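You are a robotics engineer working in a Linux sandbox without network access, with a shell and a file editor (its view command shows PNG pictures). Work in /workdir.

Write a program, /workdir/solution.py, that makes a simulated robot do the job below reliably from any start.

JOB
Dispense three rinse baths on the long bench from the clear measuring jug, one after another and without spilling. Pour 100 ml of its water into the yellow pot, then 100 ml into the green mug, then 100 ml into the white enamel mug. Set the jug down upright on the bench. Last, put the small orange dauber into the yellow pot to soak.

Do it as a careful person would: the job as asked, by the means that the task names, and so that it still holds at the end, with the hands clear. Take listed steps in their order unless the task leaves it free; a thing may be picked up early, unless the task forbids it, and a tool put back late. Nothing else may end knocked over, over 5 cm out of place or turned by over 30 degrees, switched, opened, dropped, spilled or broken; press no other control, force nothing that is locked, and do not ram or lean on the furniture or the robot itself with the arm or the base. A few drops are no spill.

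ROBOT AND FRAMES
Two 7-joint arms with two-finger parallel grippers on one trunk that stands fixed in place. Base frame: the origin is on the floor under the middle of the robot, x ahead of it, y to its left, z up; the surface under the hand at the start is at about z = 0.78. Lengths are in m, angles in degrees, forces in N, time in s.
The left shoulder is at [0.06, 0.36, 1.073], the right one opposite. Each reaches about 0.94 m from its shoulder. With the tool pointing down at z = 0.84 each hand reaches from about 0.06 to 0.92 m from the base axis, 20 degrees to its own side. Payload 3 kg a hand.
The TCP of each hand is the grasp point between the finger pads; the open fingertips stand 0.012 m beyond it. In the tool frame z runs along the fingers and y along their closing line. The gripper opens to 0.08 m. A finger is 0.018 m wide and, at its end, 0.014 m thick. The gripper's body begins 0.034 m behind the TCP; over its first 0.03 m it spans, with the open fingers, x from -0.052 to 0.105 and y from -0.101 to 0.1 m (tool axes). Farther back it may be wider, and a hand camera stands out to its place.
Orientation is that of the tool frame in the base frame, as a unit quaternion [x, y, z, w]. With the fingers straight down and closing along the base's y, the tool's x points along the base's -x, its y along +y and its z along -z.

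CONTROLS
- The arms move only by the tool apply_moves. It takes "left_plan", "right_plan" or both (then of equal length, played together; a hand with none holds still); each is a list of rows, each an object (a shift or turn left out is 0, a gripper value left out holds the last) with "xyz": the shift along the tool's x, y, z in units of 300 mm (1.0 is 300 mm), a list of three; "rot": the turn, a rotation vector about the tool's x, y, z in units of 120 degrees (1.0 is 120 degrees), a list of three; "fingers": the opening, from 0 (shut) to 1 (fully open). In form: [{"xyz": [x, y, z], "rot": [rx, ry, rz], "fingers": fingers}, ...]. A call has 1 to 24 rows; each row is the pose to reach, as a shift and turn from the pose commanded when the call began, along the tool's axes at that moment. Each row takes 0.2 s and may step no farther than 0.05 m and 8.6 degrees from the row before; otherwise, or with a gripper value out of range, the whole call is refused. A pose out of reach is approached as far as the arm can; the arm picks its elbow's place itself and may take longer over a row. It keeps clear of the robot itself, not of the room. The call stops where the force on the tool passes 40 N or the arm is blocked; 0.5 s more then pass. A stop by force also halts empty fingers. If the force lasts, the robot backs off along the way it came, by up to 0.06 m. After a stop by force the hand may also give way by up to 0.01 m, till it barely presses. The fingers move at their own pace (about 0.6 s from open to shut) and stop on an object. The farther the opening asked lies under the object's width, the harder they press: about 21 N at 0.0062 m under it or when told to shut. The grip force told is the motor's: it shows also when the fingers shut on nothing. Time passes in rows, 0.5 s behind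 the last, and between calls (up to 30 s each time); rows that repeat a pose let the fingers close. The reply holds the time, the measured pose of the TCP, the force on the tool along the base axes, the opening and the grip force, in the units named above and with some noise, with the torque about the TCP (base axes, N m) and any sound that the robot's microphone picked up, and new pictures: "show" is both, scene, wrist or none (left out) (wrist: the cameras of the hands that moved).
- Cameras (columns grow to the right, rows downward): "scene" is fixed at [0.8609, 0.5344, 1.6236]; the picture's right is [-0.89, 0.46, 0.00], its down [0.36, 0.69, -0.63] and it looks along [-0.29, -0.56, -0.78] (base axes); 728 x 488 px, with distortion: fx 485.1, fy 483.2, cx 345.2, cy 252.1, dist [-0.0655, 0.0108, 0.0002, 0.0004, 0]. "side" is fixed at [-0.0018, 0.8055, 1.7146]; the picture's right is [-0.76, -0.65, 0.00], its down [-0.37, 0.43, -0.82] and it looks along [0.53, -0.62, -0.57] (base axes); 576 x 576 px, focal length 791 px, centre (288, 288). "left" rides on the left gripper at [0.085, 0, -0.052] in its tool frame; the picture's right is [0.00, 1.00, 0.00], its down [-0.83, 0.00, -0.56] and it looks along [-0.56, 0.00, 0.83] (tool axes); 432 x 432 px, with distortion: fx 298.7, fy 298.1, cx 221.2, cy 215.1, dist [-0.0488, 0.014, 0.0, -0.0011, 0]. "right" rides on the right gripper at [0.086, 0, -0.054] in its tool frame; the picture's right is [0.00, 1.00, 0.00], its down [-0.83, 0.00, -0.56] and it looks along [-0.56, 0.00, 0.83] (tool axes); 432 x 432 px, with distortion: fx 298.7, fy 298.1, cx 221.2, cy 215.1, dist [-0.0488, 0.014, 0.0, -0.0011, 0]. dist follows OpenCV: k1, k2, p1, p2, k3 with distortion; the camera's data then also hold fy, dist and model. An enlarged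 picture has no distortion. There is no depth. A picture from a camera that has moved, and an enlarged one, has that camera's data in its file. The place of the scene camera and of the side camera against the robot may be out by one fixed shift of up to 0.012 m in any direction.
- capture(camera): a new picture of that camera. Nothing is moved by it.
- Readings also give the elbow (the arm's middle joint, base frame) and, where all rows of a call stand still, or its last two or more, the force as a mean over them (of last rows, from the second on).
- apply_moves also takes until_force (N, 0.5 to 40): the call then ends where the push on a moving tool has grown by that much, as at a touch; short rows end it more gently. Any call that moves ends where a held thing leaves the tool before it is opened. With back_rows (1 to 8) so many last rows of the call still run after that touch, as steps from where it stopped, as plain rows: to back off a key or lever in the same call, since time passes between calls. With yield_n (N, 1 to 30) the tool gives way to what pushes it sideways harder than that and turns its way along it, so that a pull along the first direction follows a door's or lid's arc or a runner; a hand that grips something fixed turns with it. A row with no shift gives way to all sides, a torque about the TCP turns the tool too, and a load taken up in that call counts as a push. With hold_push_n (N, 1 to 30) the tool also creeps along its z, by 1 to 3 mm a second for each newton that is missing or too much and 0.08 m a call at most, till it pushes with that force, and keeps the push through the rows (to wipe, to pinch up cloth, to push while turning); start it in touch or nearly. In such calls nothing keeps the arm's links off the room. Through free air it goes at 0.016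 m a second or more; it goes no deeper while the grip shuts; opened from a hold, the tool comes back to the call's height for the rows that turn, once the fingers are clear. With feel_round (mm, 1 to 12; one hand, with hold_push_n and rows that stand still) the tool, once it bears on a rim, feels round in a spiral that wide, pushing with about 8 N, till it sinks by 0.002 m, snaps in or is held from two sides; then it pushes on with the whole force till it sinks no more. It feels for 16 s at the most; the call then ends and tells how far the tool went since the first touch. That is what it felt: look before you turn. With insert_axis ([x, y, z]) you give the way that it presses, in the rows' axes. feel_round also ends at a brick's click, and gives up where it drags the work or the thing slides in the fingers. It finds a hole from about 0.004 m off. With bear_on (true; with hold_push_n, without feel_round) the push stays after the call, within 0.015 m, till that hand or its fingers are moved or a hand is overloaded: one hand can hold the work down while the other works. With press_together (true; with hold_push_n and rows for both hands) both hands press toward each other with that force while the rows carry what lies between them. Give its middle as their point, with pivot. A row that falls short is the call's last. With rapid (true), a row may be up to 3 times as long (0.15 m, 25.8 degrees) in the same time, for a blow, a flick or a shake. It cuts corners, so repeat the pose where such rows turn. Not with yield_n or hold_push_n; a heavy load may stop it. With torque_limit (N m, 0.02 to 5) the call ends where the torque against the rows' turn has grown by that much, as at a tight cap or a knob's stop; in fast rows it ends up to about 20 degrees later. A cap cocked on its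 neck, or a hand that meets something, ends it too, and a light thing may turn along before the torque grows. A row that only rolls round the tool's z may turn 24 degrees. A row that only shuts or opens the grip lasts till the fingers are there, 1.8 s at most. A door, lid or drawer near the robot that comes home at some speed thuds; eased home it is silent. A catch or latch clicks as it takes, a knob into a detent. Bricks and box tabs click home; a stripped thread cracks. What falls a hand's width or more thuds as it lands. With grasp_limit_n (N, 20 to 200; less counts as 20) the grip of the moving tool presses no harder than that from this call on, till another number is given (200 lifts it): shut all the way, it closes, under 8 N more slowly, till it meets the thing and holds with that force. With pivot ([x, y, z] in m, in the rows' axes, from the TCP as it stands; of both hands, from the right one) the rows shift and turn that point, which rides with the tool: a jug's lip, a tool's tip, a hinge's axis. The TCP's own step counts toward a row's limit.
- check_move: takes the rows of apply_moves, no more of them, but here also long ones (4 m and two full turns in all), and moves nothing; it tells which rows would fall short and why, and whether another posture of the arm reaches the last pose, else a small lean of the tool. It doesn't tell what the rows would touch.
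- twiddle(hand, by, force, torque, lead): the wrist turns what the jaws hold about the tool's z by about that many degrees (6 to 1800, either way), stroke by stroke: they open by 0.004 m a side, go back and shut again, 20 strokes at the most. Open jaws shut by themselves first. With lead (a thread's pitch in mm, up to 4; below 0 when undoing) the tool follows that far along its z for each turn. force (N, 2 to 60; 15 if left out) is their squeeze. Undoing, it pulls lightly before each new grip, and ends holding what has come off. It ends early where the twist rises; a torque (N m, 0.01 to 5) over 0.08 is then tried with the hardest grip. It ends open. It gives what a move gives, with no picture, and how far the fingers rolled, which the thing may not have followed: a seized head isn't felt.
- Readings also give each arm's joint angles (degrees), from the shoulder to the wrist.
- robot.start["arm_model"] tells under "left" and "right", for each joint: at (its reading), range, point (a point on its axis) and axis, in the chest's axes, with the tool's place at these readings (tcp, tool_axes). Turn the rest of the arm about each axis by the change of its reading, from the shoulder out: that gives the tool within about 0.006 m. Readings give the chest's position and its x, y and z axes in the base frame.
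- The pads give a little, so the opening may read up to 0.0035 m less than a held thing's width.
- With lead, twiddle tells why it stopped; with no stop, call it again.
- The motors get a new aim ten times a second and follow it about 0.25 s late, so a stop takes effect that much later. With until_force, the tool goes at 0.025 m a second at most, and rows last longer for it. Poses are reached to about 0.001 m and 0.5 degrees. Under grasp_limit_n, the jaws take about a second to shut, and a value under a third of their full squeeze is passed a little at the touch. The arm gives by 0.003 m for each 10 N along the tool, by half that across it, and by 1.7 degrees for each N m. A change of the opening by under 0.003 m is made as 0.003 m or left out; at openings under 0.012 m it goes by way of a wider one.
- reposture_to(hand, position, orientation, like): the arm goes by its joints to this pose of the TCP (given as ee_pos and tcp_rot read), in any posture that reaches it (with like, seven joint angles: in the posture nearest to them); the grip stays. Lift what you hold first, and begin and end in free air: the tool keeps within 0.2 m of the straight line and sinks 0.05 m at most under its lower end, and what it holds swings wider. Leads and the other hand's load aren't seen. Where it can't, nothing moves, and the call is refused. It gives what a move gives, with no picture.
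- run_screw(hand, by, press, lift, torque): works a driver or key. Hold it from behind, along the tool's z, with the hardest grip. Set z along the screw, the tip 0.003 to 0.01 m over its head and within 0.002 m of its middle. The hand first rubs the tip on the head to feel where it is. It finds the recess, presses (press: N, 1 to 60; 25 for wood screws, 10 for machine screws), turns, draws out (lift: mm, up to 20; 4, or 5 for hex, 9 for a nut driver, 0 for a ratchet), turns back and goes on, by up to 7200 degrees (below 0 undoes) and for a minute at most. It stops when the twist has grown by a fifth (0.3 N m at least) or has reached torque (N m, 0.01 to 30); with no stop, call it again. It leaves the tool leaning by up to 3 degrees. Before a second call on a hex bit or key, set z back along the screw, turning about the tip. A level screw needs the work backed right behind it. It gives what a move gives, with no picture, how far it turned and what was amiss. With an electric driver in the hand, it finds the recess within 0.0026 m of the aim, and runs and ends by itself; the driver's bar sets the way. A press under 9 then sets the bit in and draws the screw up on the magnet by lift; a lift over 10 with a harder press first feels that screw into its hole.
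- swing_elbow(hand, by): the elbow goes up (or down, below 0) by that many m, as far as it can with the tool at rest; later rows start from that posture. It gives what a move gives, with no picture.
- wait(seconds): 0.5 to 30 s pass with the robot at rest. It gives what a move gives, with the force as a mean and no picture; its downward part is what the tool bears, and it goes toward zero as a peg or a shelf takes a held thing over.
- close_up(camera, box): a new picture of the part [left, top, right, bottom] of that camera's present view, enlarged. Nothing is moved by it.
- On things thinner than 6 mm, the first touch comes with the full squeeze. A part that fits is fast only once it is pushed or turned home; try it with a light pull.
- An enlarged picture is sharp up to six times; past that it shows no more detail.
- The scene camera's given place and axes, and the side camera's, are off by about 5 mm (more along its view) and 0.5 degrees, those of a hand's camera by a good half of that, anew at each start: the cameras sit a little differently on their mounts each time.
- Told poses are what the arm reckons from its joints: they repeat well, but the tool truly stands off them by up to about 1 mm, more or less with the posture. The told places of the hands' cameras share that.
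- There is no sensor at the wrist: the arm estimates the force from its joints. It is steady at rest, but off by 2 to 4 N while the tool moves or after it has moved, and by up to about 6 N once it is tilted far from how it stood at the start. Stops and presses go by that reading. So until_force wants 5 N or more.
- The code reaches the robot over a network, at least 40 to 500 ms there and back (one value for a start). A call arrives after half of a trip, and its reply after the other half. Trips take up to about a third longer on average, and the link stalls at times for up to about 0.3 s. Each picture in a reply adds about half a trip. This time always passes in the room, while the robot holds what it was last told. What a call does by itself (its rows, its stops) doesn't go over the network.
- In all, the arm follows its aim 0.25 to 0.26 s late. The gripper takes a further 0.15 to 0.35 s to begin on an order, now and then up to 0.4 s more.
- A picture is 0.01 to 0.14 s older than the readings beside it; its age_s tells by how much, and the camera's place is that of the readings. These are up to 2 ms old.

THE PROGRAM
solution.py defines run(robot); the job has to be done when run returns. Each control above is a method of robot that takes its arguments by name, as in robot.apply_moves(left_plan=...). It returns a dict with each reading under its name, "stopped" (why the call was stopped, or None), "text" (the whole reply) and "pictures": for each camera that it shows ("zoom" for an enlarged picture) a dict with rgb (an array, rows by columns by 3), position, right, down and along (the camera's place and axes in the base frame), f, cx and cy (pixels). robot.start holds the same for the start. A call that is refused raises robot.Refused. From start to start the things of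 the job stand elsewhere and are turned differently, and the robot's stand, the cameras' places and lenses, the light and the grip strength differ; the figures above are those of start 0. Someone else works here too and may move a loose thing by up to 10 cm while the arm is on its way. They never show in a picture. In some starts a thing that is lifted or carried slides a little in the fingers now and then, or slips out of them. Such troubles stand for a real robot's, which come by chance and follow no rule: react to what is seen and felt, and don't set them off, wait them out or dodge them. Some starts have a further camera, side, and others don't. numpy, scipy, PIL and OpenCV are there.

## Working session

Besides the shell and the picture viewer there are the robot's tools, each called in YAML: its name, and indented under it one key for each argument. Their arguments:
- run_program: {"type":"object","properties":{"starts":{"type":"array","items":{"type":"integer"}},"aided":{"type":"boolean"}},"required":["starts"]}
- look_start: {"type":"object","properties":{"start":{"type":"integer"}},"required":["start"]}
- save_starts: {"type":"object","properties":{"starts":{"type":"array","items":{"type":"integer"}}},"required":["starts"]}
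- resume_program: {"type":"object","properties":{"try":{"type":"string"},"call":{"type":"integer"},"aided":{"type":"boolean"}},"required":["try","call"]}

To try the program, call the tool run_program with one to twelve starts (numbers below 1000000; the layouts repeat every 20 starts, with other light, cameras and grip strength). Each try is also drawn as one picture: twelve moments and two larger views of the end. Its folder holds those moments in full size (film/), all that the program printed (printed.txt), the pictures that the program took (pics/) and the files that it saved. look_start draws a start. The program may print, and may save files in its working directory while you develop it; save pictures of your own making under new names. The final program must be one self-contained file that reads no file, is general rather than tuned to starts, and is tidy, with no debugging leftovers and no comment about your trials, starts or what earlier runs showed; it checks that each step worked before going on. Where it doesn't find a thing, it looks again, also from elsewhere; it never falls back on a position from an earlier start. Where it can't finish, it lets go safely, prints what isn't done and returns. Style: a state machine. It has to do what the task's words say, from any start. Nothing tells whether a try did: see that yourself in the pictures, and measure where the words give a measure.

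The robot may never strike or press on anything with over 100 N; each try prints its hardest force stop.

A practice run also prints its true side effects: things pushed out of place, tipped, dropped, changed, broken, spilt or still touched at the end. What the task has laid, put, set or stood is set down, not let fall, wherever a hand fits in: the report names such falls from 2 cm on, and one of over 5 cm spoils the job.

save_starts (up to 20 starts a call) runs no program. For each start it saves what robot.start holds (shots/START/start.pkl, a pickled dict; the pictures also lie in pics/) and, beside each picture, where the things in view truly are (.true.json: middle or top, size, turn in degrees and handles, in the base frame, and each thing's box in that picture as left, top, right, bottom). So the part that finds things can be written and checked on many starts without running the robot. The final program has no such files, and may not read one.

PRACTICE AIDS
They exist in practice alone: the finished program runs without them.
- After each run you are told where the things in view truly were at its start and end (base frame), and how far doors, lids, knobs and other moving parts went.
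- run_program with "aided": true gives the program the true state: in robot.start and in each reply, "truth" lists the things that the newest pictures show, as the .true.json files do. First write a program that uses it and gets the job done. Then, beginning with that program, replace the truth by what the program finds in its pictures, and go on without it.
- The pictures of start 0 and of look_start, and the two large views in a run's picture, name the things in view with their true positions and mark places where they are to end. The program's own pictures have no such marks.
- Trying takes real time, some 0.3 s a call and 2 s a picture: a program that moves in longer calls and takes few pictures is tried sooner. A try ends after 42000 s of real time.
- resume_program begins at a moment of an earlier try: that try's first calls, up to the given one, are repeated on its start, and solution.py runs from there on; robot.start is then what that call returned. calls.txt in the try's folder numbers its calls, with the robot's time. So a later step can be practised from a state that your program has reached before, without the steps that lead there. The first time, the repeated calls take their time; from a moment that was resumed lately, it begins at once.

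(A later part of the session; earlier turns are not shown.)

```bash
cd /workdir; wc -l src/*; cat src/s8_job.py
```

```text
  105 src/s1_geometry.py
  165 src/s2_shapes.py
  162 src/s3_view.py
  262 src/s4_find.py
  203 src/s5_arm.py
  170 src/s6_pour.py
   81 src/s7_eyes.py
  412 src/s8_job.py
 1560 total
from s6_pour import *  # BUILD-DROP
from s7_eyes import *  # BUILD-DROP


# ---------------------------------------------------------------- the job

class State(Enum):
    SURVEY = auto()
    TAKE_JUG = auto()
    FETCH_JUG = auto()
    GAUGE = auto()
    POUR = auto()
    SET_DOWN = auto()
    TAKE_DAUBER = auto()
    SOAK = auto()
    CHECK = auto()
    RECOVER = auto()
    GIVE_UP = auto()
    DONE = auto()


class Job:
    """The state machine. Each state is the method of the same name, which returns the next state."""
    MAX_STEPS, MAX_SETBACKS = 70, 10

    def __init__(self, robot):
        self.room = Room(find_bench([View(robot.start['pictures'][side]) for side in SIDES]))
        self.arms = {side: Arm(robot, side, self.room) for side in SIDES}
        self.eyes = Eyes(robot, self.room, self.arms)
        self.refused = robot.Refused
        self.arm = self.held = self.grip = None     # the arm at work, what it holds and how
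        self.fresh_grip = None                      # that grip as it was before any sliding
        self.volume = 0.0                           # the water in the jug, once it is gauged
        self.due = list(CUPS)                       # the cups that still wait for water
        self.bath = 0.0                             # the water in the first of them
        self.tipped = None                          # the tilts of a dose that is not yet gauged
        self.leads = [(0.15, DOSE)]                 # for each dose: how far it ran ahead as a tilt, and its size
        self.blind = []                             # the ways of pouring at which the next cup did not show
        self.jug_down = self.soaking = False

    # ------------------------------------------------------------ moving and looking

    def other(self, arm):
        return self.arms['left' if arm.side == 'right' else 'right']

    def travel(self, arm, goals, costs=0.0, **options):
        """Go to the best of the goals; tells whether there was one."""
        choice = arm.choose([[goal] for goal in goals], costs, **options)
        if choice:
            arm.glide(goals[choice[0]], choice[1], **(CAREFULLY if 'hull' in options else {}))
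        return bool(choice)

    def parking(self, arm):
        """Poses out of the way beside the work, with the camera on it; the best comes first."""
        side = SIDES[arm.side]
        return [looking([min(0.34, self.room.edge + 0.04) + x, (0.52 + y) * side, 1.28 + z],
                        [self.room.middle, 0.02 * side, 0.82], UP)
                for x, y, z in ((0, 0, 0), (0.05, 0, 0.05), (0.05, -0.05, 0.05), (0, 0.05, 0))]

    def park(self, arm):
        if not self.travel(arm, self.parking(arm), 3 * np.arange(4)):
            arm.repose(shift(0.4, 0.4 * SIDES[arm.side], 1.2) @ FINGERS_DOWN)
            self.travel(arm, self.parking(arm), 3 * np.arange(4))

    def overlook(self, arm, x, y, height=1.35):
        """Put the camera high over that place; tells whether the arm could."""
        eye = np.array([x, y, height])
        home = (arm.shoulder - eye) * [1, 1, 0]
        turns = np.array([0, 45, -45, 90, -90])
        goals = [looking(eye, [x + 0.02, y / 2, 0.8], turn(z=angle)[:3, :3] @ home) for angle in turns]
        return self.travel(arm, goals, abs(turns) / 10)

    def look(self):
        """Bring all that stands on the bench up to date; gives the things seen."""
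        self.arm.rest(0.5)
        views = [self.eyes.view(side) for side in SIDES]
        if self.held == JUG:
            for view in views:
                view.blank_out([carried(self.arm.measured @ inverse(self.grip), JUG_BELLY)])
        return [thing for thing in THINGS if thing != self.held and self.eyes.locate(thing, views)]

    def moved(self, layout, things=THINGS, by=0.012):
        return any(apart(self.room.things[thing], layout[thing]) > by for thing in things if thing != self.held)

    def grasp(self, arm, thing, grip, long_way):
        """Come down on a thing, looking again at each stage, and close the fingers on it."""
        if self.arm not in (None, arm):
            self.park(self.arm)
        self.arm, layout, (narrowest, widest) = arm, dict(self.room.things), WIDTHS[thing]
        arm.glide(shift(z=HOVER) @ layout[thing] @ grip, long_way, opening=widest + 0.028)
        if thing not in self.look() or self.moved(layout):
            raise Stopped(f'things have moved near the {thing}')
        arm.glide(shift(z=0.06) @ self.room.things[thing] @ grip, step=0.025)
        self.look()
        if self.moved(layout):
            raise Stopped(f'things have moved near the {thing}')
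        goal = self.room.things[thing] @ grip
        if arm.touch(goal) and apart(arm.measured, goal) > 0.004:
            raise Stopped(f'the hand met something on its way down to the {thing}')
        arm.set_fingers(0)
        if not narrowest < arm.opening < widest:
            raise Stopped(f'the fingers missed the {thing}')
        self.held, self.grip, self.fresh_grip = thing, grip, grip
        arm.glide(shift(z=CARRY if thing == JUG else HOVER) @ goal, step=0.012)
        self.check_hold()
        if thing == JUG and not self.follow_slide():
            self.put_down()
            raise Stopped('the jug slid in the fingers')

    def holds(self):
        return self.held is not None and self.arm.opening > WIDTHS[self.held][0]

    def check_hold(self):
        if not self.holds():
            raise Stopped(f'the {self.held} has left the fingers')

    def watch_jug(self, levels=None):
        """The grip on the upright jug and its water, as far as the other hand's close-up shows them."""
        self.check_hold()
        view = self.eyes.view(self.other(self.arm).side)
        view = self.eyes.enlarged(view, carried(self.arm.measured @ inverse(self.grip), JUG_HULL))
        return fit_carried(view, self.arm.measured, self.fresh_grip, levels)

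    def firm(self):
        """Whether the jug still hangs in the fingers much as it was taken."""
        slid, spun = (self.grip - self.fresh_grip)[2, 3], rotation_vector(inverse(self.fresh_grip) @ self.grip)
        return slid < 0.011 and np.linalg.norm(spun) < 9

    def follow_slide(self):
        """Look how far the jug has slid down in the fingers; tells whether it is still firm."""
        grip, _ = self.watch_jug()
        if grip is not None:
            self.grip = shift(z=(grip - self.grip)[2, 3]) @ self.grip
        return self.firm()

    def measure_jug(self, expected):
        """Show the jug to the other hand, to learn how it hangs in the fingers; gives its water, or None.

        A reading that is far from the expected one has to be borne out from another place.
        """
        arm, readings = self.arm, []
        goals, costs = gauging_poses(self.room, self.grip, self.other(arm).pose)
        least, most = (max(self.volume - 2 * DOSE, 20), self.volume + 15) if self.volume else (200, 700)
        for _ in range(4):
            self.travel(arm, goals, costs, **laden(self.grip))
            arm.rest(1.5)
            grip, volume = self.watch_jug(np.arange(level_of(least), level_of(most), 0.0003))
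            self.grip = self.grip if grip is None else grip
            if volume is not None:
                readings.append(volume)
                alike = [reading for reading in readings if abs(reading - volume) < 8]
                if abs(volume - expected) < 20 or len(alike) > 1:
                    return np.mean(alike)
            costs = costs + 10 * (apart(goals, arm.pose) < 0.07)
        return None

    def lead(self):
        """How far the next dose may run ahead, as a tilt. It starts out high: a short dose can be topped up."""
        leads, sizes = zip(*self.leads)
        return np.average(leads, weights=sizes)

    def prospect(self, arm, grip):
        """What it costs to take the jug by that grip and to pour what is due, and the way round to it."""
        errand = down_to(self.room.things[JUG] @ grip)
        (cost,), (long_way,), (path,) = arm.rate(errand[None], without=(JUG,))
        if not np.isfinite(cost):
            return np.inf, long_way
        arm, watcher = arm.after(np.concatenate([path, errand[::-1]])), self.parking(self.other(arm))[0]
        for later, cup in enumerate(self.due):
            _, jugs, costs = ways_to_pour(self.room, cup, (self.volume or 4 * DOSE) - later * DOSE, watcher)
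            ratings, _, paths = arm.rate(jugs @ grip, **laden(grip))
            best = np.argmin(ratings + costs)
            if not np.isfinite(ratings[best] + costs[best]):
                return (cost + 20 * (len(self.due) - later) if later else np.inf), long_way
            cost += ratings[best] + costs[best]
            arm = arm.after(paths[best, :-len(jugs[best]) + 1])
        return cost, long_way

    # ------------------------------------------------------------ the states

    def survey(self):
        """Find all things from above, from further places if need be, and park both hands."""
        missing, views = [thing for thing in THINGS if not (thing == DAUBER and self.soaking)], []
        for x, y in ((0.02, 0.17), (-0.1, 0.2), (0.12, 0.17), (0.02, 0.3)):
            for side, arm in self.arms.items():
                self.overlook(arm, self.room.middle + x, y * SIDES[side])
            arm.rest(0.5)
            latest = [self.eyes.view(side) for side in SIDES]
            missing = [thing for thing in missing if not self.eyes.locate(thing, latest, afresh=True)]
            views += latest
            if not missing:
                break
        for arm in self.arms.values():
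            self.park(arm)
        if missing:
            raise Failure(f'cannot find the {" or the ".join(map(str, missing))}')
        if not self.eyes.calibrated:
            arm.rest(0.5)
            self.eyes.swivel(views + [self.eyes.view(side) for side in SIDES])
            for thing in THINGS:
                self.eyes.locate(thing, views, afresh=True)
        self.arm = None
        return State.TAKE_DAUBER if self.jug_down and not self.due else State.TAKE_JUG

    def take_jug(self):
        """Take the jug by the arm and the grip that suit the pours best."""
        options = [(*self.prospect(arm, grip), arm, grip) for arm in self.arms.values() for grip in POURING_GRIPS]
        cost, long_way, arm, grip = min(options, key=lambda option: option[0])
        if not np.isfinite(cost):
            return State.FETCH_JUG
        self.grasp(arm, JUG, grip, long_way)
        return State.GAUGE

    def fetch_jug(self):
        """The jug cannot be taken for pouring where it stands: take it anyhow, to move it."""
        errands = [down_to(self.room.things[JUG] @ grip) for grip in FETCHING_GRIPS]
        place = self.room.things[JUG][:3, 3]
        for arm in sorted(self.arms.values(), key=lambda arm: np.linalg.norm(place - arm.shoulder)):
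            choice = arm.choose(errands, without=(JUG,))
            if choice:
                self.grasp(arm, JUG, FETCHING_GRIPS[choice[0]], choice[1])
                return State.SET_DOWN
        raise Failure('the jug is out of reach')

    def gauge(self):
        """Book the last dose by the water that is left. A jug that has slid far is set down and gripped anew."""
        reckoned = self.volume - (0 if self.tipped is None else outflow(self.volume, self.tipped + self.lead()))
        volume = self.measure_jug(reckoned) or reckoned
        if not volume:
            raise Stopped('the water in the jug does not show')
        if self.tipped is not None:
            dose = max(self.volume - volume, 0.1)
            lead = brentq(lambda extra: outflow(self.volume, self.tipped + extra) - dose, -30, 30)
            self.leads.append((lead, DOSE - self.bath))
            self.bath += dose
            if self.bath > DOSE - 7:
                print(f'{self.due.pop(0)}: {self.bath:.0f} ml')
                self.bath = 0.0
        self.volume, self.tipped = volume, None
        suitable = any(grip is self.fresh_grip for grip in POURING_GRIPS)
        return State.POUR if self.due and self.firm() and suitable else State.SET_DOWN

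    def pour(self):
        """Carry the jug to the next cup, make sure of that cup's place, and tip out what it still lacks."""
        if self.blind:
            self.look()
        arm, cup, layout = self.arm, self.due[0], dict(self.room.things)
        pours, jugs, costs = ways_to_pour(self.room, cup, self.volume, self.other(arm).pose)
        costs += [5 * sum(abs(wrapped(pour.yaw - yaw)) < 40 for yaw in self.blind) for pour in pours]
        choice = arm.choose(jugs @ self.grip, costs, **laden(self.grip))
        if not choice:
            return State.SET_DOWN
        pour = pours[choice[0]]
        arm.glide(pour.jug([0])[0] @ self.grip, choice[1], **CAREFULLY)
        self.look()
        if self.moved(layout, by=0.008):
            return State.POUR
        if not self.follow_slide():
            return State.SET_DOWN
        grip = self.grip
        try:
            arm.play(pour.jug(pour.ready * eased(16)) @ grip)
            seen = self.look()
            self.check_hold()
            if cup not in seen:
                self.blind.append(pour.yaw)
                raise Stopped(f'the {cup} does not show under the spout')
            if self.moved(layout, [cup]):
                return State.POUR
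            grip = grip @ inverse(arm.measured) @ arm.pose      # the arm gives under the load
            self.tipped, self.blind = dosing_tilts(self.volume, DOSE - self.bath) - self.lead(), []
            arm.play(pour.jug(pour.ready + (self.tipped[0] - pour.ready) * eased(6)) @ grip)
            arm.play(pour.jug(self.tipped) @ grip)
        finally:
            arm.play(pour.jug(tilt(arm.pose @ inverse(grip)) * (1 - eased(18))) @ grip)
        return State.GAUGE

    def set_down(self):
        """Stand the jug on a free place: for good, or to grip it anew."""
        arm, layout = self.arm, dict(self.room.things)
        places, costs = jug_places(self.room, bool(self.due))
        choice = arm.choose([down_to(place @ self.grip) for place in places], costs, **laden(self.grip))
        if not choice:
            raise Failure('there is no place for the jug')
        goal = places[choice[0]] @ self.grip
        arm.glide(shift(z=CARRY) @ goal, choice[1], **CAREFULLY)
        self.look()
        self.check_hold()
        if self.moved(layout):
            return State.SET_DOWN
        self.room.things[JUG] = places[choice[0]]
        self.put_down()
        if JUG not in self.look():
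            raise Stopped('the jug does not show where it was set down')
        self.jug_down = not self.due
        return State.TAKE_DAUBER if self.jug_down else State.TAKE_JUG

    def put_down(self):
        """Lower what is held, from above its place, until the bench bears it; then let go."""
        arm, goal = self.arm, self.room.things[self.held] @ self.grip
        arm.glide(shift(z=0.065) @ goal, step=0.025)
        arm.touch(shift(z=-0.005) @ goal)
        if arm.measured[2, 3] > goal[2, 3] + 0.03:
            raise Stopped(f'the {self.held} met something over the bench')
        self.let_go(min(arm.opening + 0.03, MAX_OPENING))

    def let_go(self, opening):
        self.arm.set_fingers(opening)
        self.held = None
        self.arm.glide(shift(z=HOVER) @ self.arm.pose, step=0.025)

    def take_dauber(self):
        """Take the dauber with the arm that reaches both it and the pot best."""
        dauber, options = self.room.things[DAUBER], []
        grips, costs = dauber_grips(self.room)
        errands = np.stack([down_to(dauber @ grip) for grip in grips])
        for arm in self.arms.values():
            ratings, long_way, paths = arm.rate(errands, **DAUBER_HAND)
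            for index in np.argsort(ratings + costs)[:3]:
                if np.isfinite(ratings[index]):
                    tools, depths = dips(self.room.things[POT], grips[index], 0.025)
                    later = arm.after(np.concatenate([paths[index], errands[index, ::-1]]))
                    onward = later.rate(np.stack([down_to(tool) for tool in tools]), without=(DAUBER, POT))[0] + depths
                    options.append((ratings[index] + costs[index] + onward.min(), arm, grips[index], long_way[index]))
        cost, arm, grip, long_way = min(options, key=lambda option: option[0], default=(np.inf, None, None, None))
        if not np.isfinite(cost):
            raise Failure('no arm can bring the dauber to the pot')
        self.grasp(arm, DAUBER, grip, long_way)
        return State.SOAK

    def soak(self):
        """Lower the dauber into the pot as far as the fingers fit, and let it go."""
        arm, layout = self.arm, dict(self.room.things)
        opening = arm.opening + 0.005
        tools, costs = dips(layout[POT], self.grip, opening)
        choice = arm.choose([down_to(tool) for tool in tools], costs, without=(DAUBER, POT))
        if not choice:
            raise Failure('the pot is out of reach')
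        goal = tools[choice[0]]
        for height in (0.12, 0.075):
            arm.glide(shift(z=height) @ goal, choice[1] and height > 0.1, step=0.03)
            seen = self.look()
            self.check_hold()
            if POT not in seen or self.moved(layout):
                arm.glide(shift(z=0.12) @ goal)
                return State.SOAK
            goal = shift(*(self.room.things[POT] - layout[POT])[:3, 3]) @ tools[choice[0]]
        arm.touch(goal)
        self.let_go(opening)
        return State.CHECK

    def check(self):
        """Look into the pot for the dauber."""
        pot = self.room.things[POT]
        eye = pot[:3, 3] + [0, 0, 0.36]
        home = (self.arm.shoulder - eye) * [1, 1, 0]
        self.travel(self.arm, [looking(eye, pot[:3, 3], turn(z=angle)[:3, :3] @ home) for angle in range(0, 360, 30)])
        self.look()
        view, pot = self.eyes.view(self.arm.side), self.room.things[POT]
        xs, ys = (pot[axis, 3] + np.arange(-0.03, 0.0301, 0.001) for axis in (0, 1))
        self.soaking = view.plan(view.coloured('shaded orange'), xs, ys, 0.04)[0].sum() > 80
        if not self.soaking:
            raise Stopped('the dauber does not show in the pot')
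        self.park(self.arm)
        return State.DONE

    def recover(self):
        """After a setback: rise clear, and take up the job from what is still in the hand."""
        arm = self.arm
        if arm is None:
            return State.SURVEY
        if self.holds():
            arm.glide(shift(z=max(BENCH_Z + 0.25 - arm.pose[2, 3], 0.01)) @ arm.pose, step=0.025)
            return State.SOAK if self.held == DAUBER else State.GAUGE
        arm.set_fingers(min(arm.opening + 0.02, MAX_OPENING))
        self.held = None
        arm.glide(shift(z=max(BENCH_Z + 0.27 - arm.pose[2, 3], 0.01)) @ arm.pose, step=0.025)
        self.park(arm)
        return State.SURVEY

    def give_up(self):
        """Put back what is in the hand, and tell what is not done."""
        undone = [f'the bath in the {cup}' for cup in self.due]
        undone += ['setting the jug down'] * (not self.jug_down) + ['soaking the dauber'] * (not self.soaking)
        print('Not done:', ', '.join(undone) or 'moving the hands clear')
        with contextlib.suppress(Stopped, self.refused):
            if self.held:
                above = shift(z=HOVER) @ self.room.things[self.held] @ self.grip
                self.arm.glide(shift(z=max(above[2, 3] - self.arm.pose[2, 3], 0.001)) @ self.arm.pose, **CAREFULLY)
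                self.travel(self.arm, [above], **laden(self.grip) if self.held == JUG else DAUBER_HAND)
                self.put_down()
            for arm in self.arms.values():
                self.park(arm)
        return State.DONE


def run(robot):
    job, state, setbacks = Job(robot), State.SURVEY, 0
    for step in itertools.count():
        if state is State.DONE:
            break
        try:
            state = getattr(job, state.name.lower())()
        except (Stopped, robot.Refused) as trouble:
            print(f'{state.name}: {trouble}')
            setbacks += 1
            state = State.RECOVER if setbacks < job.MAX_SETBACKS else State.GIVE_UP
        except (Failure, ValueError) as failure:
            print(f'{state.name}: {failure}')
            state = State.GIVE_UP
        if step == job.MAX_STEPS:
            state = State.GIVE_UP
```

```bash
cd /workdir; cat src/s4_find.py; cat dev/mk.sh dev/build.py dev/wrap.py; ls dev; ls
```

```text
from s2_shapes import *  # BUILD-DROP
from s3_view import *  # BUILD-DROP


# ---------------------------------------------------------------- outlines

def cone_sides(eye, foot, slope, heights):
    """The two straight outlines of a cone round the z axis, as seen from the eye."""
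    facing = np.degrees(np.arctan2(eye[1], eye[0]))
    aside = np.degrees(np.arccos(np.clip((foot + slope * eye[2]) / np.hypot(eye[0], eye[1]), -1, 1)))
    return [ring(foot + slope * heights, heights, facing + sign * aside) for sign in (1, -1)]


def strap_sides(eye, line, thickness, width):
    """The two outlines of a straight, flat strap in the x-z plane, as seen from the eye."""
    normal = np.cross(unit(line[-1] - line[0]), [0, 1, 0])
    sight = line - eye
    thick, wide = thickness * sight[:, 1:2], -width * (sight @ normal)[:, None]
    offset = (thickness * thick * normal + width * wide * [0, 1, 0]) / np.hypot(thick, wide)
    return [line + offset, line - offset]


def shoreline(pose, level):
    """Where level water meets the jug's wall, in the jug's frame."""
    angles, heights = np.arange(0, 360, 4), level
    for _ in range(3):
        points = ring(jug_inner(heights), heights, angles)
        heights = level - points[:, :2] @ pose[2, :2] / pose[2, 2]
    return points


def outline(thing, pose, view):
    """The curves by which a cup or the jug is fitted; the rim comes first."""
    eye = carried(inverse(pose), view.eye[None])[0]
    angles = np.arange(-180, 180, 4)
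    if thing == JUG:
        facing = np.degrees(np.arctan2(eye[1], eye[0]))
        ridges = [ring(JUG_RIM + spout(JUG_HEIGHT, angles), JUG_HEIGHT, angles)]
        edges = [ring(jug_inner(JUG_FLOOR), JUG_FLOOR, facing + np.arange(-75, 76, 4))]
        edges += cone_sides(eye, jug_outer(0), jug_outer(1) - jug_outer(0), np.linspace(0.03, 0.11, 14))
        edges += strap_sides(eye, HANDLE_BAR, 0.0037, 0.0105) + strap_sides(eye, HANDLE_TOP, 0.0054, 0.0105)
    else:
        ridges, edges = [], [ring(*thing.seam, angles[::2])]
        wall = min(thing.rim, thing.seam[0] + 0.0015) if thing != ENAMEL else thing.foot
        edges += cone_sides(eye, thing.foot, (wall - thing.foot) / thing.height, np.linspace(0.015, 0.065, 8))
    return [(carried(pose, c), True) for c in ridges] + [(carried(pose, c), False) for c in edges]


def fit_standing(views, thing, pose):
    """A standing cup's or the jug's pose, fitted from near by, and how well its rim shows at best."""
    def placed(numbers):
        return pose @ shift(*numbers[:2]) @ turn(z=numbers[2])

    numbers, support = fit_edges(views, lambda numbers, view: outline(thing, placed(numbers), view), np.zeros(3),
                                 [0.01, 0.01, 5 if thing == JUG else 1e-3], [0.003, 0.002, 0.0015, 0.001, 0.001, 0.001])
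    return placed(numbers), support[:, 0].max()


def fit_swivels(views, things):
    """How each hand camera is turned on its mount, from seeing the same things from several places."""
    cameras, things = list(SIDES), {thing: pose for thing, pose in things.items() if thing != DAUBER}
    pivot = shift(0, 0.035, 0.09)       # the fingertips, which calibration has already put right

    def swivel(numbers, camera):
        return pivot @ turn(*numbers[3 * cameras.index(camera):][:3]) @ inverse(pivot)

    def model(numbers, view):
        seen = view.pose @ inverse(view.pose @ swivel(numbers, view.camera))
        return [curve for (thing, pose), (x, y) in zip(things.items(), numbers[6:].reshape(-1, 2))
                for curve in outline(thing, seen @ shift(x, y) @ pose, view)[:1 if thing == JUG else 3]]

    doubt = [0.4, 0.4, 0.15] * 2 + [0.004] * 2 * len(things)
    numbers, _ = fit_edges(views, model, np.zeros(len(doubt)), doubt, [0.005, 0.004, 0.003, 0.002, 0.002] + [0.001] * 4)
    return {camera: swivel(numbers, camera) for camera in cameras}


def find_level(view, pose, levels):
    """The one of these levels at which the view shows a water line most clearly."""
    pixels = view.pixels(np.stack([carried(pose, shoreline(pose, level)) for level in levels]))
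    tangents = unit(np.gradient(pixels, axis=1))
    across, along = (((sampled(view.tone, pixels + step) - sampled(view.tone, pixels - step)) ** 2).sum(2)
                     for step in (tangents[..., ::-1] * [-1, 1], tangents))
    shown = view.shows(pixels)
    return levels[((shown * (across - along) / (across + along + 0.08 ** 2)).sum(1) / (shown.sum(1) + 10)).argmax()]


def fit_carried(view, tool, fresh_grip, levels=None):
    """How the jug hangs in the other hand's fingers and, if levels to try are given, how much water it holds.

    Gives the grip and the volume, each None where the view does not show it. The numbers fitted are: how far
    the jug has slid, spun, been pried and twisted; how far aside and away it seems to be; its level; and how
    the camera is rolled, which the level water tells.
    """
    sight = unit(tool[:3, 3] - 0.05 * UP - view.eye)

    def grip(numbers):
        return turn(z=-numbers[1]) @ shift(z=numbers[0]) @ fresh_grip @ turn(*numbers[2:4])

    def unrolled(numbers):
        return grip(numbers) @ turn(*-numbers[7] * unit(sight * [1, 1, 0]) @ tool[:3, :3])

    def seeming(numbers):
        return shift(*numbers[4] * unit(np.cross(UP, sight)) + numbers[5] * sight) @ tool @ inverse(grip(numbers))

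    def dry(numbers, _):
        return outline(JUG, seeming(numbers), view)

    def wet(numbers, _):
        water = shoreline(tool @ inverse(unrolled(numbers)), numbers[6])
        return dry(numbers, view) + [(carried(seeming(numbers), water), False)]

    weights = [1, 1] + [0.3] * 6        # rim and bottom count most
    fits = [fit_edges([view], dry, [slide, 0, 0, 0, 0, 0], [0.003, 6, 1, 1.5, 0.002, 1e-4],
                      [0.003, 0.003, 0.002, 0.0015, 0.001, 0.0007]) for slide in np.arange(0, 0.04, 0.006)]
    fits.sort(key=lambda fit: -fit[1][0] @ weights)
    if fits[0][1][0, :2].mean() < 0.45:
        return None, None
    if levels is None:
        return grip(fits[0][0]), None
    fits = [fit_edges([view], wet, [*six, find_level(view, seeming(six), levels), 0],
                      [0.002, 3, 1, 1, 0.002, 0.003, 0.002, 1], [0.0015, 0.001, 0.0007, 0.0005, 0.0004, 0.0004])
            for six, _ in fits[:3]]
    numbers, (support,) = max(fits, key=lambda fit: fit[1][0] @ [*weights, 1.5])
    return (unrolled(numbers), volume_below(numbers[6])) if support[-1] > 0.4 else (grip(numbers), None)


# ---------------------------------------------------------------- finding the things

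GRID = 0.0015
MOVED_AT_MOST = 0.125      # how far from its last known place a thing is sought


def annulus(inner, outer):
    """An averaging kernel on the search grid, and the doubled direction of each of its cells."""
    x, y = np.meshgrid(*[np.arange(-int(outer / GRID) - 1, int(outer / GRID) + 2) * GRID] * 2, indexing='ij')
    radius = np.hypot(x, y)
    kernel = np.clip(np.minimum(radius - inner, outer - radius) / GRID + 0.5, 0, 1)
    return (kernel / kernel.sum()).astype(np.float32), (2 * np.arctan2(y, x)).astype(np.float32)


def rim_of(thing):
    """The radius and height of the ring by which a cup or the jug is sought."""
    return (JUG_RIM, JUG_HEIGHT) if thing == JUG else thing.seam


def rim_scores(view, thing, xs, ys, partly):
    """For each place on the grid, how much the view looks like the rim of that cup or of the jug there.

    With `partly`, a rim that runs out of the picture is judged by the part that shows.
    """
    radius, height = rim_of(thing)
    tone, shown = view.plan(view.tone, xs, ys, height)
    dx, dy = np.gradient(tone, axis=(0, 1))
    power = (dx * dx + dy * dy).sum(2) + (0.03 if thing == JUG else 0.07) ** 2
    kernel, doubled = annulus(radius - 0.0025, radius + 0.0025)
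    score = (cv2.filter2D((dx * dx - dy * dy).sum(2) / power * shown, -1, kernel * np.cos(doubled))
             + cv2.filter2D(2 * (dx * dy).sum(2) / power * shown, -1, kernel * np.sin(doubled)))
    if partly:
        score /= np.maximum(cv2.filter2D(shown.astype(np.float32), -1, kernel), 0.5)

    def share(colour, inner, outer):
        return cv2.filter2D(view.plan(view.coloured(colour), xs, ys, height)[0] * shown, -1, annulus(inner, outer)[0])

    if thing == POT:
        return score * share('yellow', 0, 0.034)
    if thing == MUG:
        return score * share('pale', 0.02, 0.034) * np.minimum(share('green', 0.04, 0.05) / 0.15, 1)
    if thing == ENAMEL:
        return score * share('pale', 0.025, 0.04) * np.maximum(1 - 1.5 * share('green', 0.04, 0.047), 0)
    return score


def find_rim(views, thing, room, near=None, within=np.inf):
    """The likeliest place of a cup or the jug, on the whole bench or near a pose, with each view's score."""
    low, high = np.array([room.edge + 0.01, -0.38]), np.array([room.edge + BENCH_DEPTH - 0.06, 0.4])
    if near is not None:
        low, high = near[:2, 3] - within, near[:2, 3] + within
    border = 45
    xs, ys = (np.arange(a - border * GRID, b + border * GRID, GRID) for a, b in zip(low, high))
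    scores = np.maximum([rim_scores(view, thing, xs, ys, within < 0.02) for view in views], 0)
    nearby = maximum_filter(scores, (1, 5, 5))[:, border:-border, border:-border]
    total = nearby.sum(0) + 0.2 * scores.sum(0)[border:-border, border:-border]
    xs, ys = xs[border:-border], ys[border:-border]
    for other, pose in room.things.items():
        if other not in (thing, DAUBER):
            total[np.hypot(xs[:, None] - pose[0, 3], ys - pose[1, 3]) < 0.06] = 0
    i, j = np.unravel_index(total.argmax(), total.shape)
    return xs[i], ys[j], nearby[:, i, j]


def find_yaw(views, thing, x, y, known):
    """How a mug or the jug is turned: its handle shows as a bar that differs from both its sides."""
    if thing == JUG:
        line, aside = lattice(np.linspace(-0.066, -0.09, 8), [0], [0.135]), 0.016
    else:
        angles = np.radians(np.linspace(70, 0, 8))
        line = np.stack([0.047 + (thing.handle - 0.051) * np.cos(angles), 0 * angles,
                         0.052 + (thing.height - 0.06) * np.sin(angles)], 1)
        aside = 0.012
    yaws = np.arange(0, 360, 2)
    poses = np.stack([standing(x, y, yaw) for yaw in yaws])
    score = 0 if known is None else 0.2 * np.exp(-0.5 * (wrapped(yaws - heading(known)) / 15) ** 2)
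    for view in views:
        middle, left, right = (sampled(view.tone, view.pixels(carried(poses, line + [0, offset, 0])))
                               for offset in (0, aside, -aside))
        contrast = np.minimum(np.linalg.norm(middle - left, axis=2), np.linalg.norm(middle - right, axis=2))
        contrast = np.maximum(contrast - 0.5 * np.linalg.norm(left - right, axis=2), 0)
        pixels = view.pixels(carried(poses, line))
        fitting = 1 if thing == JUG else sampled(view.coloured('green' if thing == MUG else 'pale'), pixels)
        score = score + (contrast / (contrast + 0.3) * (0.1 + 0.9 * fitting) * view.shows(pixels)).mean(1)
        if thing == JUG:        # the spout lies opposite
            angles = np.arange(-16, 17, 4)
            tip, inside, outside = (sampled(view.tone.mean(2), view.pixels(carried(poses, ring(
                JUG_RIM + spout(JUG_HEIGHT, angles) + offset, JUG_HEIGHT, angles)))) for offset in (0, -0.004, 0.004))
            score = score + 2 * np.clip(tip - (inside + outside) / 2, -0.15, 0.15).mean(1)
    return yaws[gaussian_filter1d(score, 1.5, mode='wrap').argmax()]


def overlap(view, orange, pose):
    """How well the dauber in that pose covers the orange around it (0 to 1), and the middle of its image."""
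    pixels = view.pixels(carried(pose, np.maximum(DAUBER_HULL, [-1, -1, 0.005])))
    drawn = np.zeros(orange.shape, np.uint8)
    cv2.fillConvexPoly(drawn, cv2.convexHull((16 * pixels).astype(np.int32)), 1, shift=4)
    if not drawn.any():
        return 0.0, pixels.mean(0)
    reach = 2 * int(0.02 * view.scale(pose[:3, 3])) + 1
    either = np.maximum(drawn, orange * cv2.dilate(drawn, np.ones((reach, reach), np.uint8)))
    return (drawn * orange).sum() / either.sum(), np.argwhere(drawn).mean(0)[::-1]


def lying_along(view, blob):
    """The pose of a dauber that lies along an orange blob, with its white foot at the brighter end."""
    pixels = np.argwhere(blob)[:, ::-1]
    middle = view.spot(pixels.mean(0), 0.0105)
    x, y, _ = view.spot(pixels.mean(0) + np.linalg.eigh(np.cov(pixels.T))[1][:, 1], 0.0105) - middle
    poses = np.stack([shift(*middle) @ turn(z=np.degrees(np.arctan2(y, x)) + flip) @ turn(y=90) @ shift(z=-0.029)
                      for flip in (0, 180)])
    feet = carried(poses, lattice([-0.008], [-0.004, 0, 0.004], [0, 0.002, 0.004]))
    return poses[sampled(view.tone, view.pixels(feet)).sum((1, 2)).argmax()]


def find_dauber(views, room, known=None):
    """The dauber's likeliest pose, standing or lying, with each view's score; near the known pose and like it."""
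    oranges = [view.coloured('orange') for view in views]
    best, best_scores = None, np.zeros(len(views))
    for view, orange in zip(views, oranges):
        count, labels, stats, middles = cv2.connectedComponentsWithStats(orange.astype(np.uint8))
        for blob in range(1, count):
            place = view.spot(middles[blob], 0.02)
            area = stats[blob, cv2.CC_STAT_AREA] / view.scale(place) ** 2
            if not (1.5e-4 < area < 2e-3 and 0 < place[0] - room.edge < BENCH_DEPTH and abs(place[1]) < 0.39):
                continue
            for pose, height in ((standing(*place[:2]), 0.029), (lying_along(view, labels == blob), 0.0105)):
                if known is not None and (apart(pose, known) > MOVED_AT_MOST or pose[:3, 2] @ known[:3, 2] < 0.7):
                    continue
                for _ in range(2):
                    drawn = overlap(view, orange, pose)[1]
                    pose = shift(*view.spot(middles[blob], height) - view.spot(drawn, height)) @ pose
                scores = np.array([overlap(*pair, pose)[0] for pair in zip(views, oranges)])
                if scores.sum() + scores.max() > best_scores.sum() + best_scores.max():
                    best, best_scores = pose, scores
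    return best, best_scores
#!/bin/bash
# usage: mk.sh DRYVALUE [extra.py]
cd /workdir; echo "DRY=$1" > dev/_flag.py; python3 dev/build.py dev/_flag.py dev/wrap.py $2
import sys,glob
parts=sorted(glob.glob('/workdir/src/s[0-9]*.py'))
skip=[a[1:] for a in sys.argv[1:] if a.startswith('-')]
txt=''.join(''.join(l for l in open(p) if 'BUILD-DROP' not in l) for p in parts if not any(k in p for k in skip))
for f in sys.argv[1:]:
    if not f.startswith('-'): txt+='\n\n'+open(f).read()
open('/workdir/solution.py','w').write(txt); compile(txt,'solution.py','exec'); print(len(txt.split('\n')),'lines')
import time, pickle, traceback
LOG=open('log.txt','w'); TRACE=open('trace.txt','w'); REC=[]; CTX=dict(state='INIT',n=0,truth={},clock=0,job=None,calls=0)
def log(*a): LOG.write(f"[{CTX['calls']} {CTX['clock']:.0f}s] "+' '.join(map(str,a))+'\n'); LOG.flush()
NAMES={POT:('yellow pot',0,0),MUG:('mug',0.019,0),ENAMEL:('enamel mug',0.016,0),JUG:('measuring jug',0.0137,180),DAUBER:('mask dauber',0,0)}
def true_place(th):
    n,off,flip=NAMES[th]; t=CTX['truth'].get(n)
    if t is None: return None
    a=np.radians(t['yaw']); return standing(*(np.array(t['centre'][:2])-off*np.array([np.cos(a),np.sin(a)])),t['yaw']+flip)
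class Proxy:
    def __init__(s,r): s.r=r; s.start=r.start; s.Refused=r.Refused; s.note(r.start)
    def note(s,rep):
        job=CTX['job']
        for t in rep.get('truth') or []:
            if 'centre' not in t: continue
            old=CTX['truth'].get(t['name']); CTX['truth'][t['name']]=t
            held=job and job.held and NAMES[job.held][0]==t['name']
            if old and not held and np.linalg.norm(np.subtract(old['centre'],t['centre']))>0.0025 and not old.get('held'): log('TRUTH-MOVED',t['name'],old['centre'],old['yaw'],'->',t['centre'],t['yaw'],'tilt',t['tilt'],'tcp dist',[[round(float(np.linalg.norm(np.subtract(p,old['centre']))),2) for p in (CTX.get(k,(0,0,0)),rep.get(k,(0,0,0)))] for k in ('left_ee_pos','right_ee_pos')])
            if held:
                t['held']=True; k=job.arm.side
                if k+'_ee_pos' in rep:
                    rel=1000*Rotation.from_quat(rep[k+'_tcp_rot']).inv().apply(np.subtract(t['centre'],rep[k+'_ee_pos'])); t['rel']=old.get('rel',rel)
                    TRACE.write(f"{CTX['calls']} {CTX['clock']:.1f} {CTX['state']} {t['name'][:4]} {rel.round(1)} tilt {t['tilt']} o {rep[k+'_opening']} f {rep.get(k+'_grip_force')}\n"); TRACE.flush()
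                    if np.linalg.norm(rel-t['rel'])>3.2: log('SLID',t['name'],t['rel'].round(1),'->',rel.round(1),'tilt',t['tilt'],'z',t['foot_top_z'],'o',rep[k+'_opening']); t['rel']=rel
                elif 'rel' in old: t['rel']=old['rel']
        for k in ('left_ee_pos','right_ee_pos'):
            if k in rep: CTX[k]=rep[k]
    def __getattr__(s,name):
        def call(**k):
            t=time.time()
            try: rep=getattr(s.r,name)(**k)
            except s.Refused as e: log('REFUSED',name,e); raise
            finally: CTX['calls']+=1
            dt=time.time()-t; c0=CTX['clock']; CTX['clock']=rep.get('clock',c0); s.note(rep)
            extra=[l for l in rep['text'].split('\n') if l and 'joints allow' not in l and not l.startswith(('left_','right_','chest','clock','truth','stops so far','stopped in'))]
            if name in('apply_moves','wait','reposture_to') and (rep.get('stopped') or extra): log(name,'real %.0f robot %.1f'%(dt,CTX['clock']-c0),str(rep.get('stopped'))[:90],str(extra)[:260] if extra else '')
            if name=='check_move' and 'fall short' in rep['text']: log('check_move',rep['text'][:160].replace('\n',' '))
            if rep.get('pictures'):
                job=CTX['job']; CTX['n']+=1
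                REC.append(dict(n=CTX['n'],call=name,cam=k.get('camera'),state=CTX['state'],clock=CTX['clock'],mounts=dict(job.eyes.mounts),truth=dict(CTX['truth']),things={str(a):b for a,b in job.room.things.items()},edge=job.room.edge,
                    side=job.arm and job.arm.side,tool=job.arm and job.arm.measured,cmd=job.arm and job.arm.pose,grip=job.grip,held=job.held,volume=job.volume,fresh=job.fresh_grip,arms={k:(a.measured,a.joints,a.opening) for k,a in job.arms.items()}))
            return rep
        return call
def wrap_state(name):
    f=getattr(Job,name)
    def g(self):
        CTX['job']=self; CTX['state']=name; log('==',name)
        try: return f(self)
        except Exception as e: log('!!',type(e).__name__,e); raise
    setattr(Job,name,g)
def errors(self,things):
    out=[]
    for th in THINGS:
        T=true_place(th)
        if th==self.held: continue
        out.append(f"{str(th)[:3]}{'' if th in things else '?'}"+('' if T is None or th not in self.room.things else ':%.0f'%(1000*np.hypot(*(T-self.room.things[th])[:2,3]))))
    return ' '.join(out)
_look=Job.look
def look(self,*a,**k):
    r=_look(self,*a,**k); log('look',self.arm.side[0],'z %.3f'%self.arm.measured[2,3],'o %.4f'%self.arm.opening,errors(self,r)); return r
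Job.look=look
def ingrip(self):
    P=shift(*self.fresh_grip[:3,3]); d=inverse(P)@self.fresh_grip@inverse(self.grip)@P
    return f"d {np.round(1000*d[:3,3],1)} {np.round(rotation_vector(d),2)}"
_fit=fit_carried
def fit_carried(*a):
    r=_fit(*a); t=CTX['truth'].get('measuring jug'); tr='' if not t else 'true slide %.0f'%(-1000*(inverse(a[1]@inverse(a[2]))@[*t['centre'],1])[2]+72.5)
    log('  fit',r[1] and '%.1f ml'%r[1],r[0] is not None and 'slide %.0f'%(1000*(r[0]-a[2])[2,3]),tr); return r
_gauge=Job.gauge
def gauge(self):
    tipped=self.tipped; v0=self.volume; off=self.lead()
    if DRY and tipped is not None: self.tipped=None; self.due.pop(0)
    r=_gauge(self); t=CTX['truth'].get('measuring jug')
    log('gauge %.1f'%self.volume,'dose %.1f'%(v0-self.volume),ingrip(self),'tilt %.1f'%tilt(self.arm.measured@inverse(self.grip)),'true',t and t['tilt'],'side %.0f'%np.degrees(np.arctan2(self.grip[1,3],self.grip[0,3])),'leads',np.round([l for l,_ in self.leads],2))
    if tipped is not None: REC.append(dict(pour=tipped,v0=v0,v1=self.volume,off=off))
    return r
Job.gauge=gauge
if DRY:
    def dosing_tilts(volume,dose): return np.full(2,brim_tilt(volume)-READY)
for st in State:
    if st is not State.DONE: wrap_state(st.name.lower())
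_run=run
def run(robot):
    t=time.time()
    try: _run(Proxy(robot))
    except Exception: log(traceback.format_exc()); print(traceback.format_exc()[-600:])
    finally: log('END real %.0f'%(time.time()-t)); pickle.dump(REC,open('rec.pkl','wb'))
def inspect(self):
    CTX['state']='inspect'
    for cup in CUPS:
        c=self.room.things[cup][:3,3]+[0,0,cup.height]
        arm=self.arm
        goals=[looking(c+turn(z=a)[:3,:3]@[0.085,0,0.27],c,turn(z=b)[:3,:3]@[1,0,0]) for a in range(0,360,60) for b in range(0,360,45)]
        if not self.travel(arm,goals): log('inspect: cannot',cup); continue
        arm.rest(0.5); v=self.eyes.view(arm.side); self.eyes.enlarged(v,carried(self.room.things[cup],ring(cup.rim,np.array([[0.0],[cup.height]]),np.arange(0,360,20)))); REC[-1]['cup']=str(cup)
_take_dauber=Job.take_dauber
def take_dauber(self):
    if not DRY and not CTX.get('inspected'): CTX['inspected']=1; inspect(self)
    return _take_dauber(self)
Job.take_dauber=take_dauber
_flag.py
build.py
ctlfit.py
data.py
e1.py
e2.py
e3.py
e4.py
e5.py
e6.py
e7.py
e8.py
e9.py
ed.py
fing.py
fing2.py
fingshape.py
fit0.py
fitall.py
fitcups.py
fitjug.py
g_0.pkl
g_1.pkl
jugfit.npy
lib0.py
look.pkl
look2_0.pkl
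look2_1.pkl
m.png
m2.png
mk.sh
mont.py
ortho.py
rect.py
rect2.py
scene0.png
scene1.png
scene2.png
scene3.png
scene4.png
slides.py
summ.py
t_bench.py
t_box.py
t_chk.py
t_col.py
t_d.py
t_dbg.py
t_find.py
t_find2.py
t_g.py
t_g2.py
t_g3.py
t_h.py
t_h2.py
t_handle.py
t_held.py
t_lie.py
t_look.py
t_look2.py
t_look3.py
t_plan.py
t_see.py
t_show.py
t_side.py
t_side2.py
t_side3.py
t_spin.py
t_tri.py
t_weir.py
t_weir2.py
t_weir3.py
t_weir4.py
t_weir5.py
t_weir6.py
util.py
weir017.pkl
wrap.py
x_lay.py
x_shake.py
dev
pics
runs
shots
solution.py
src
start0
```

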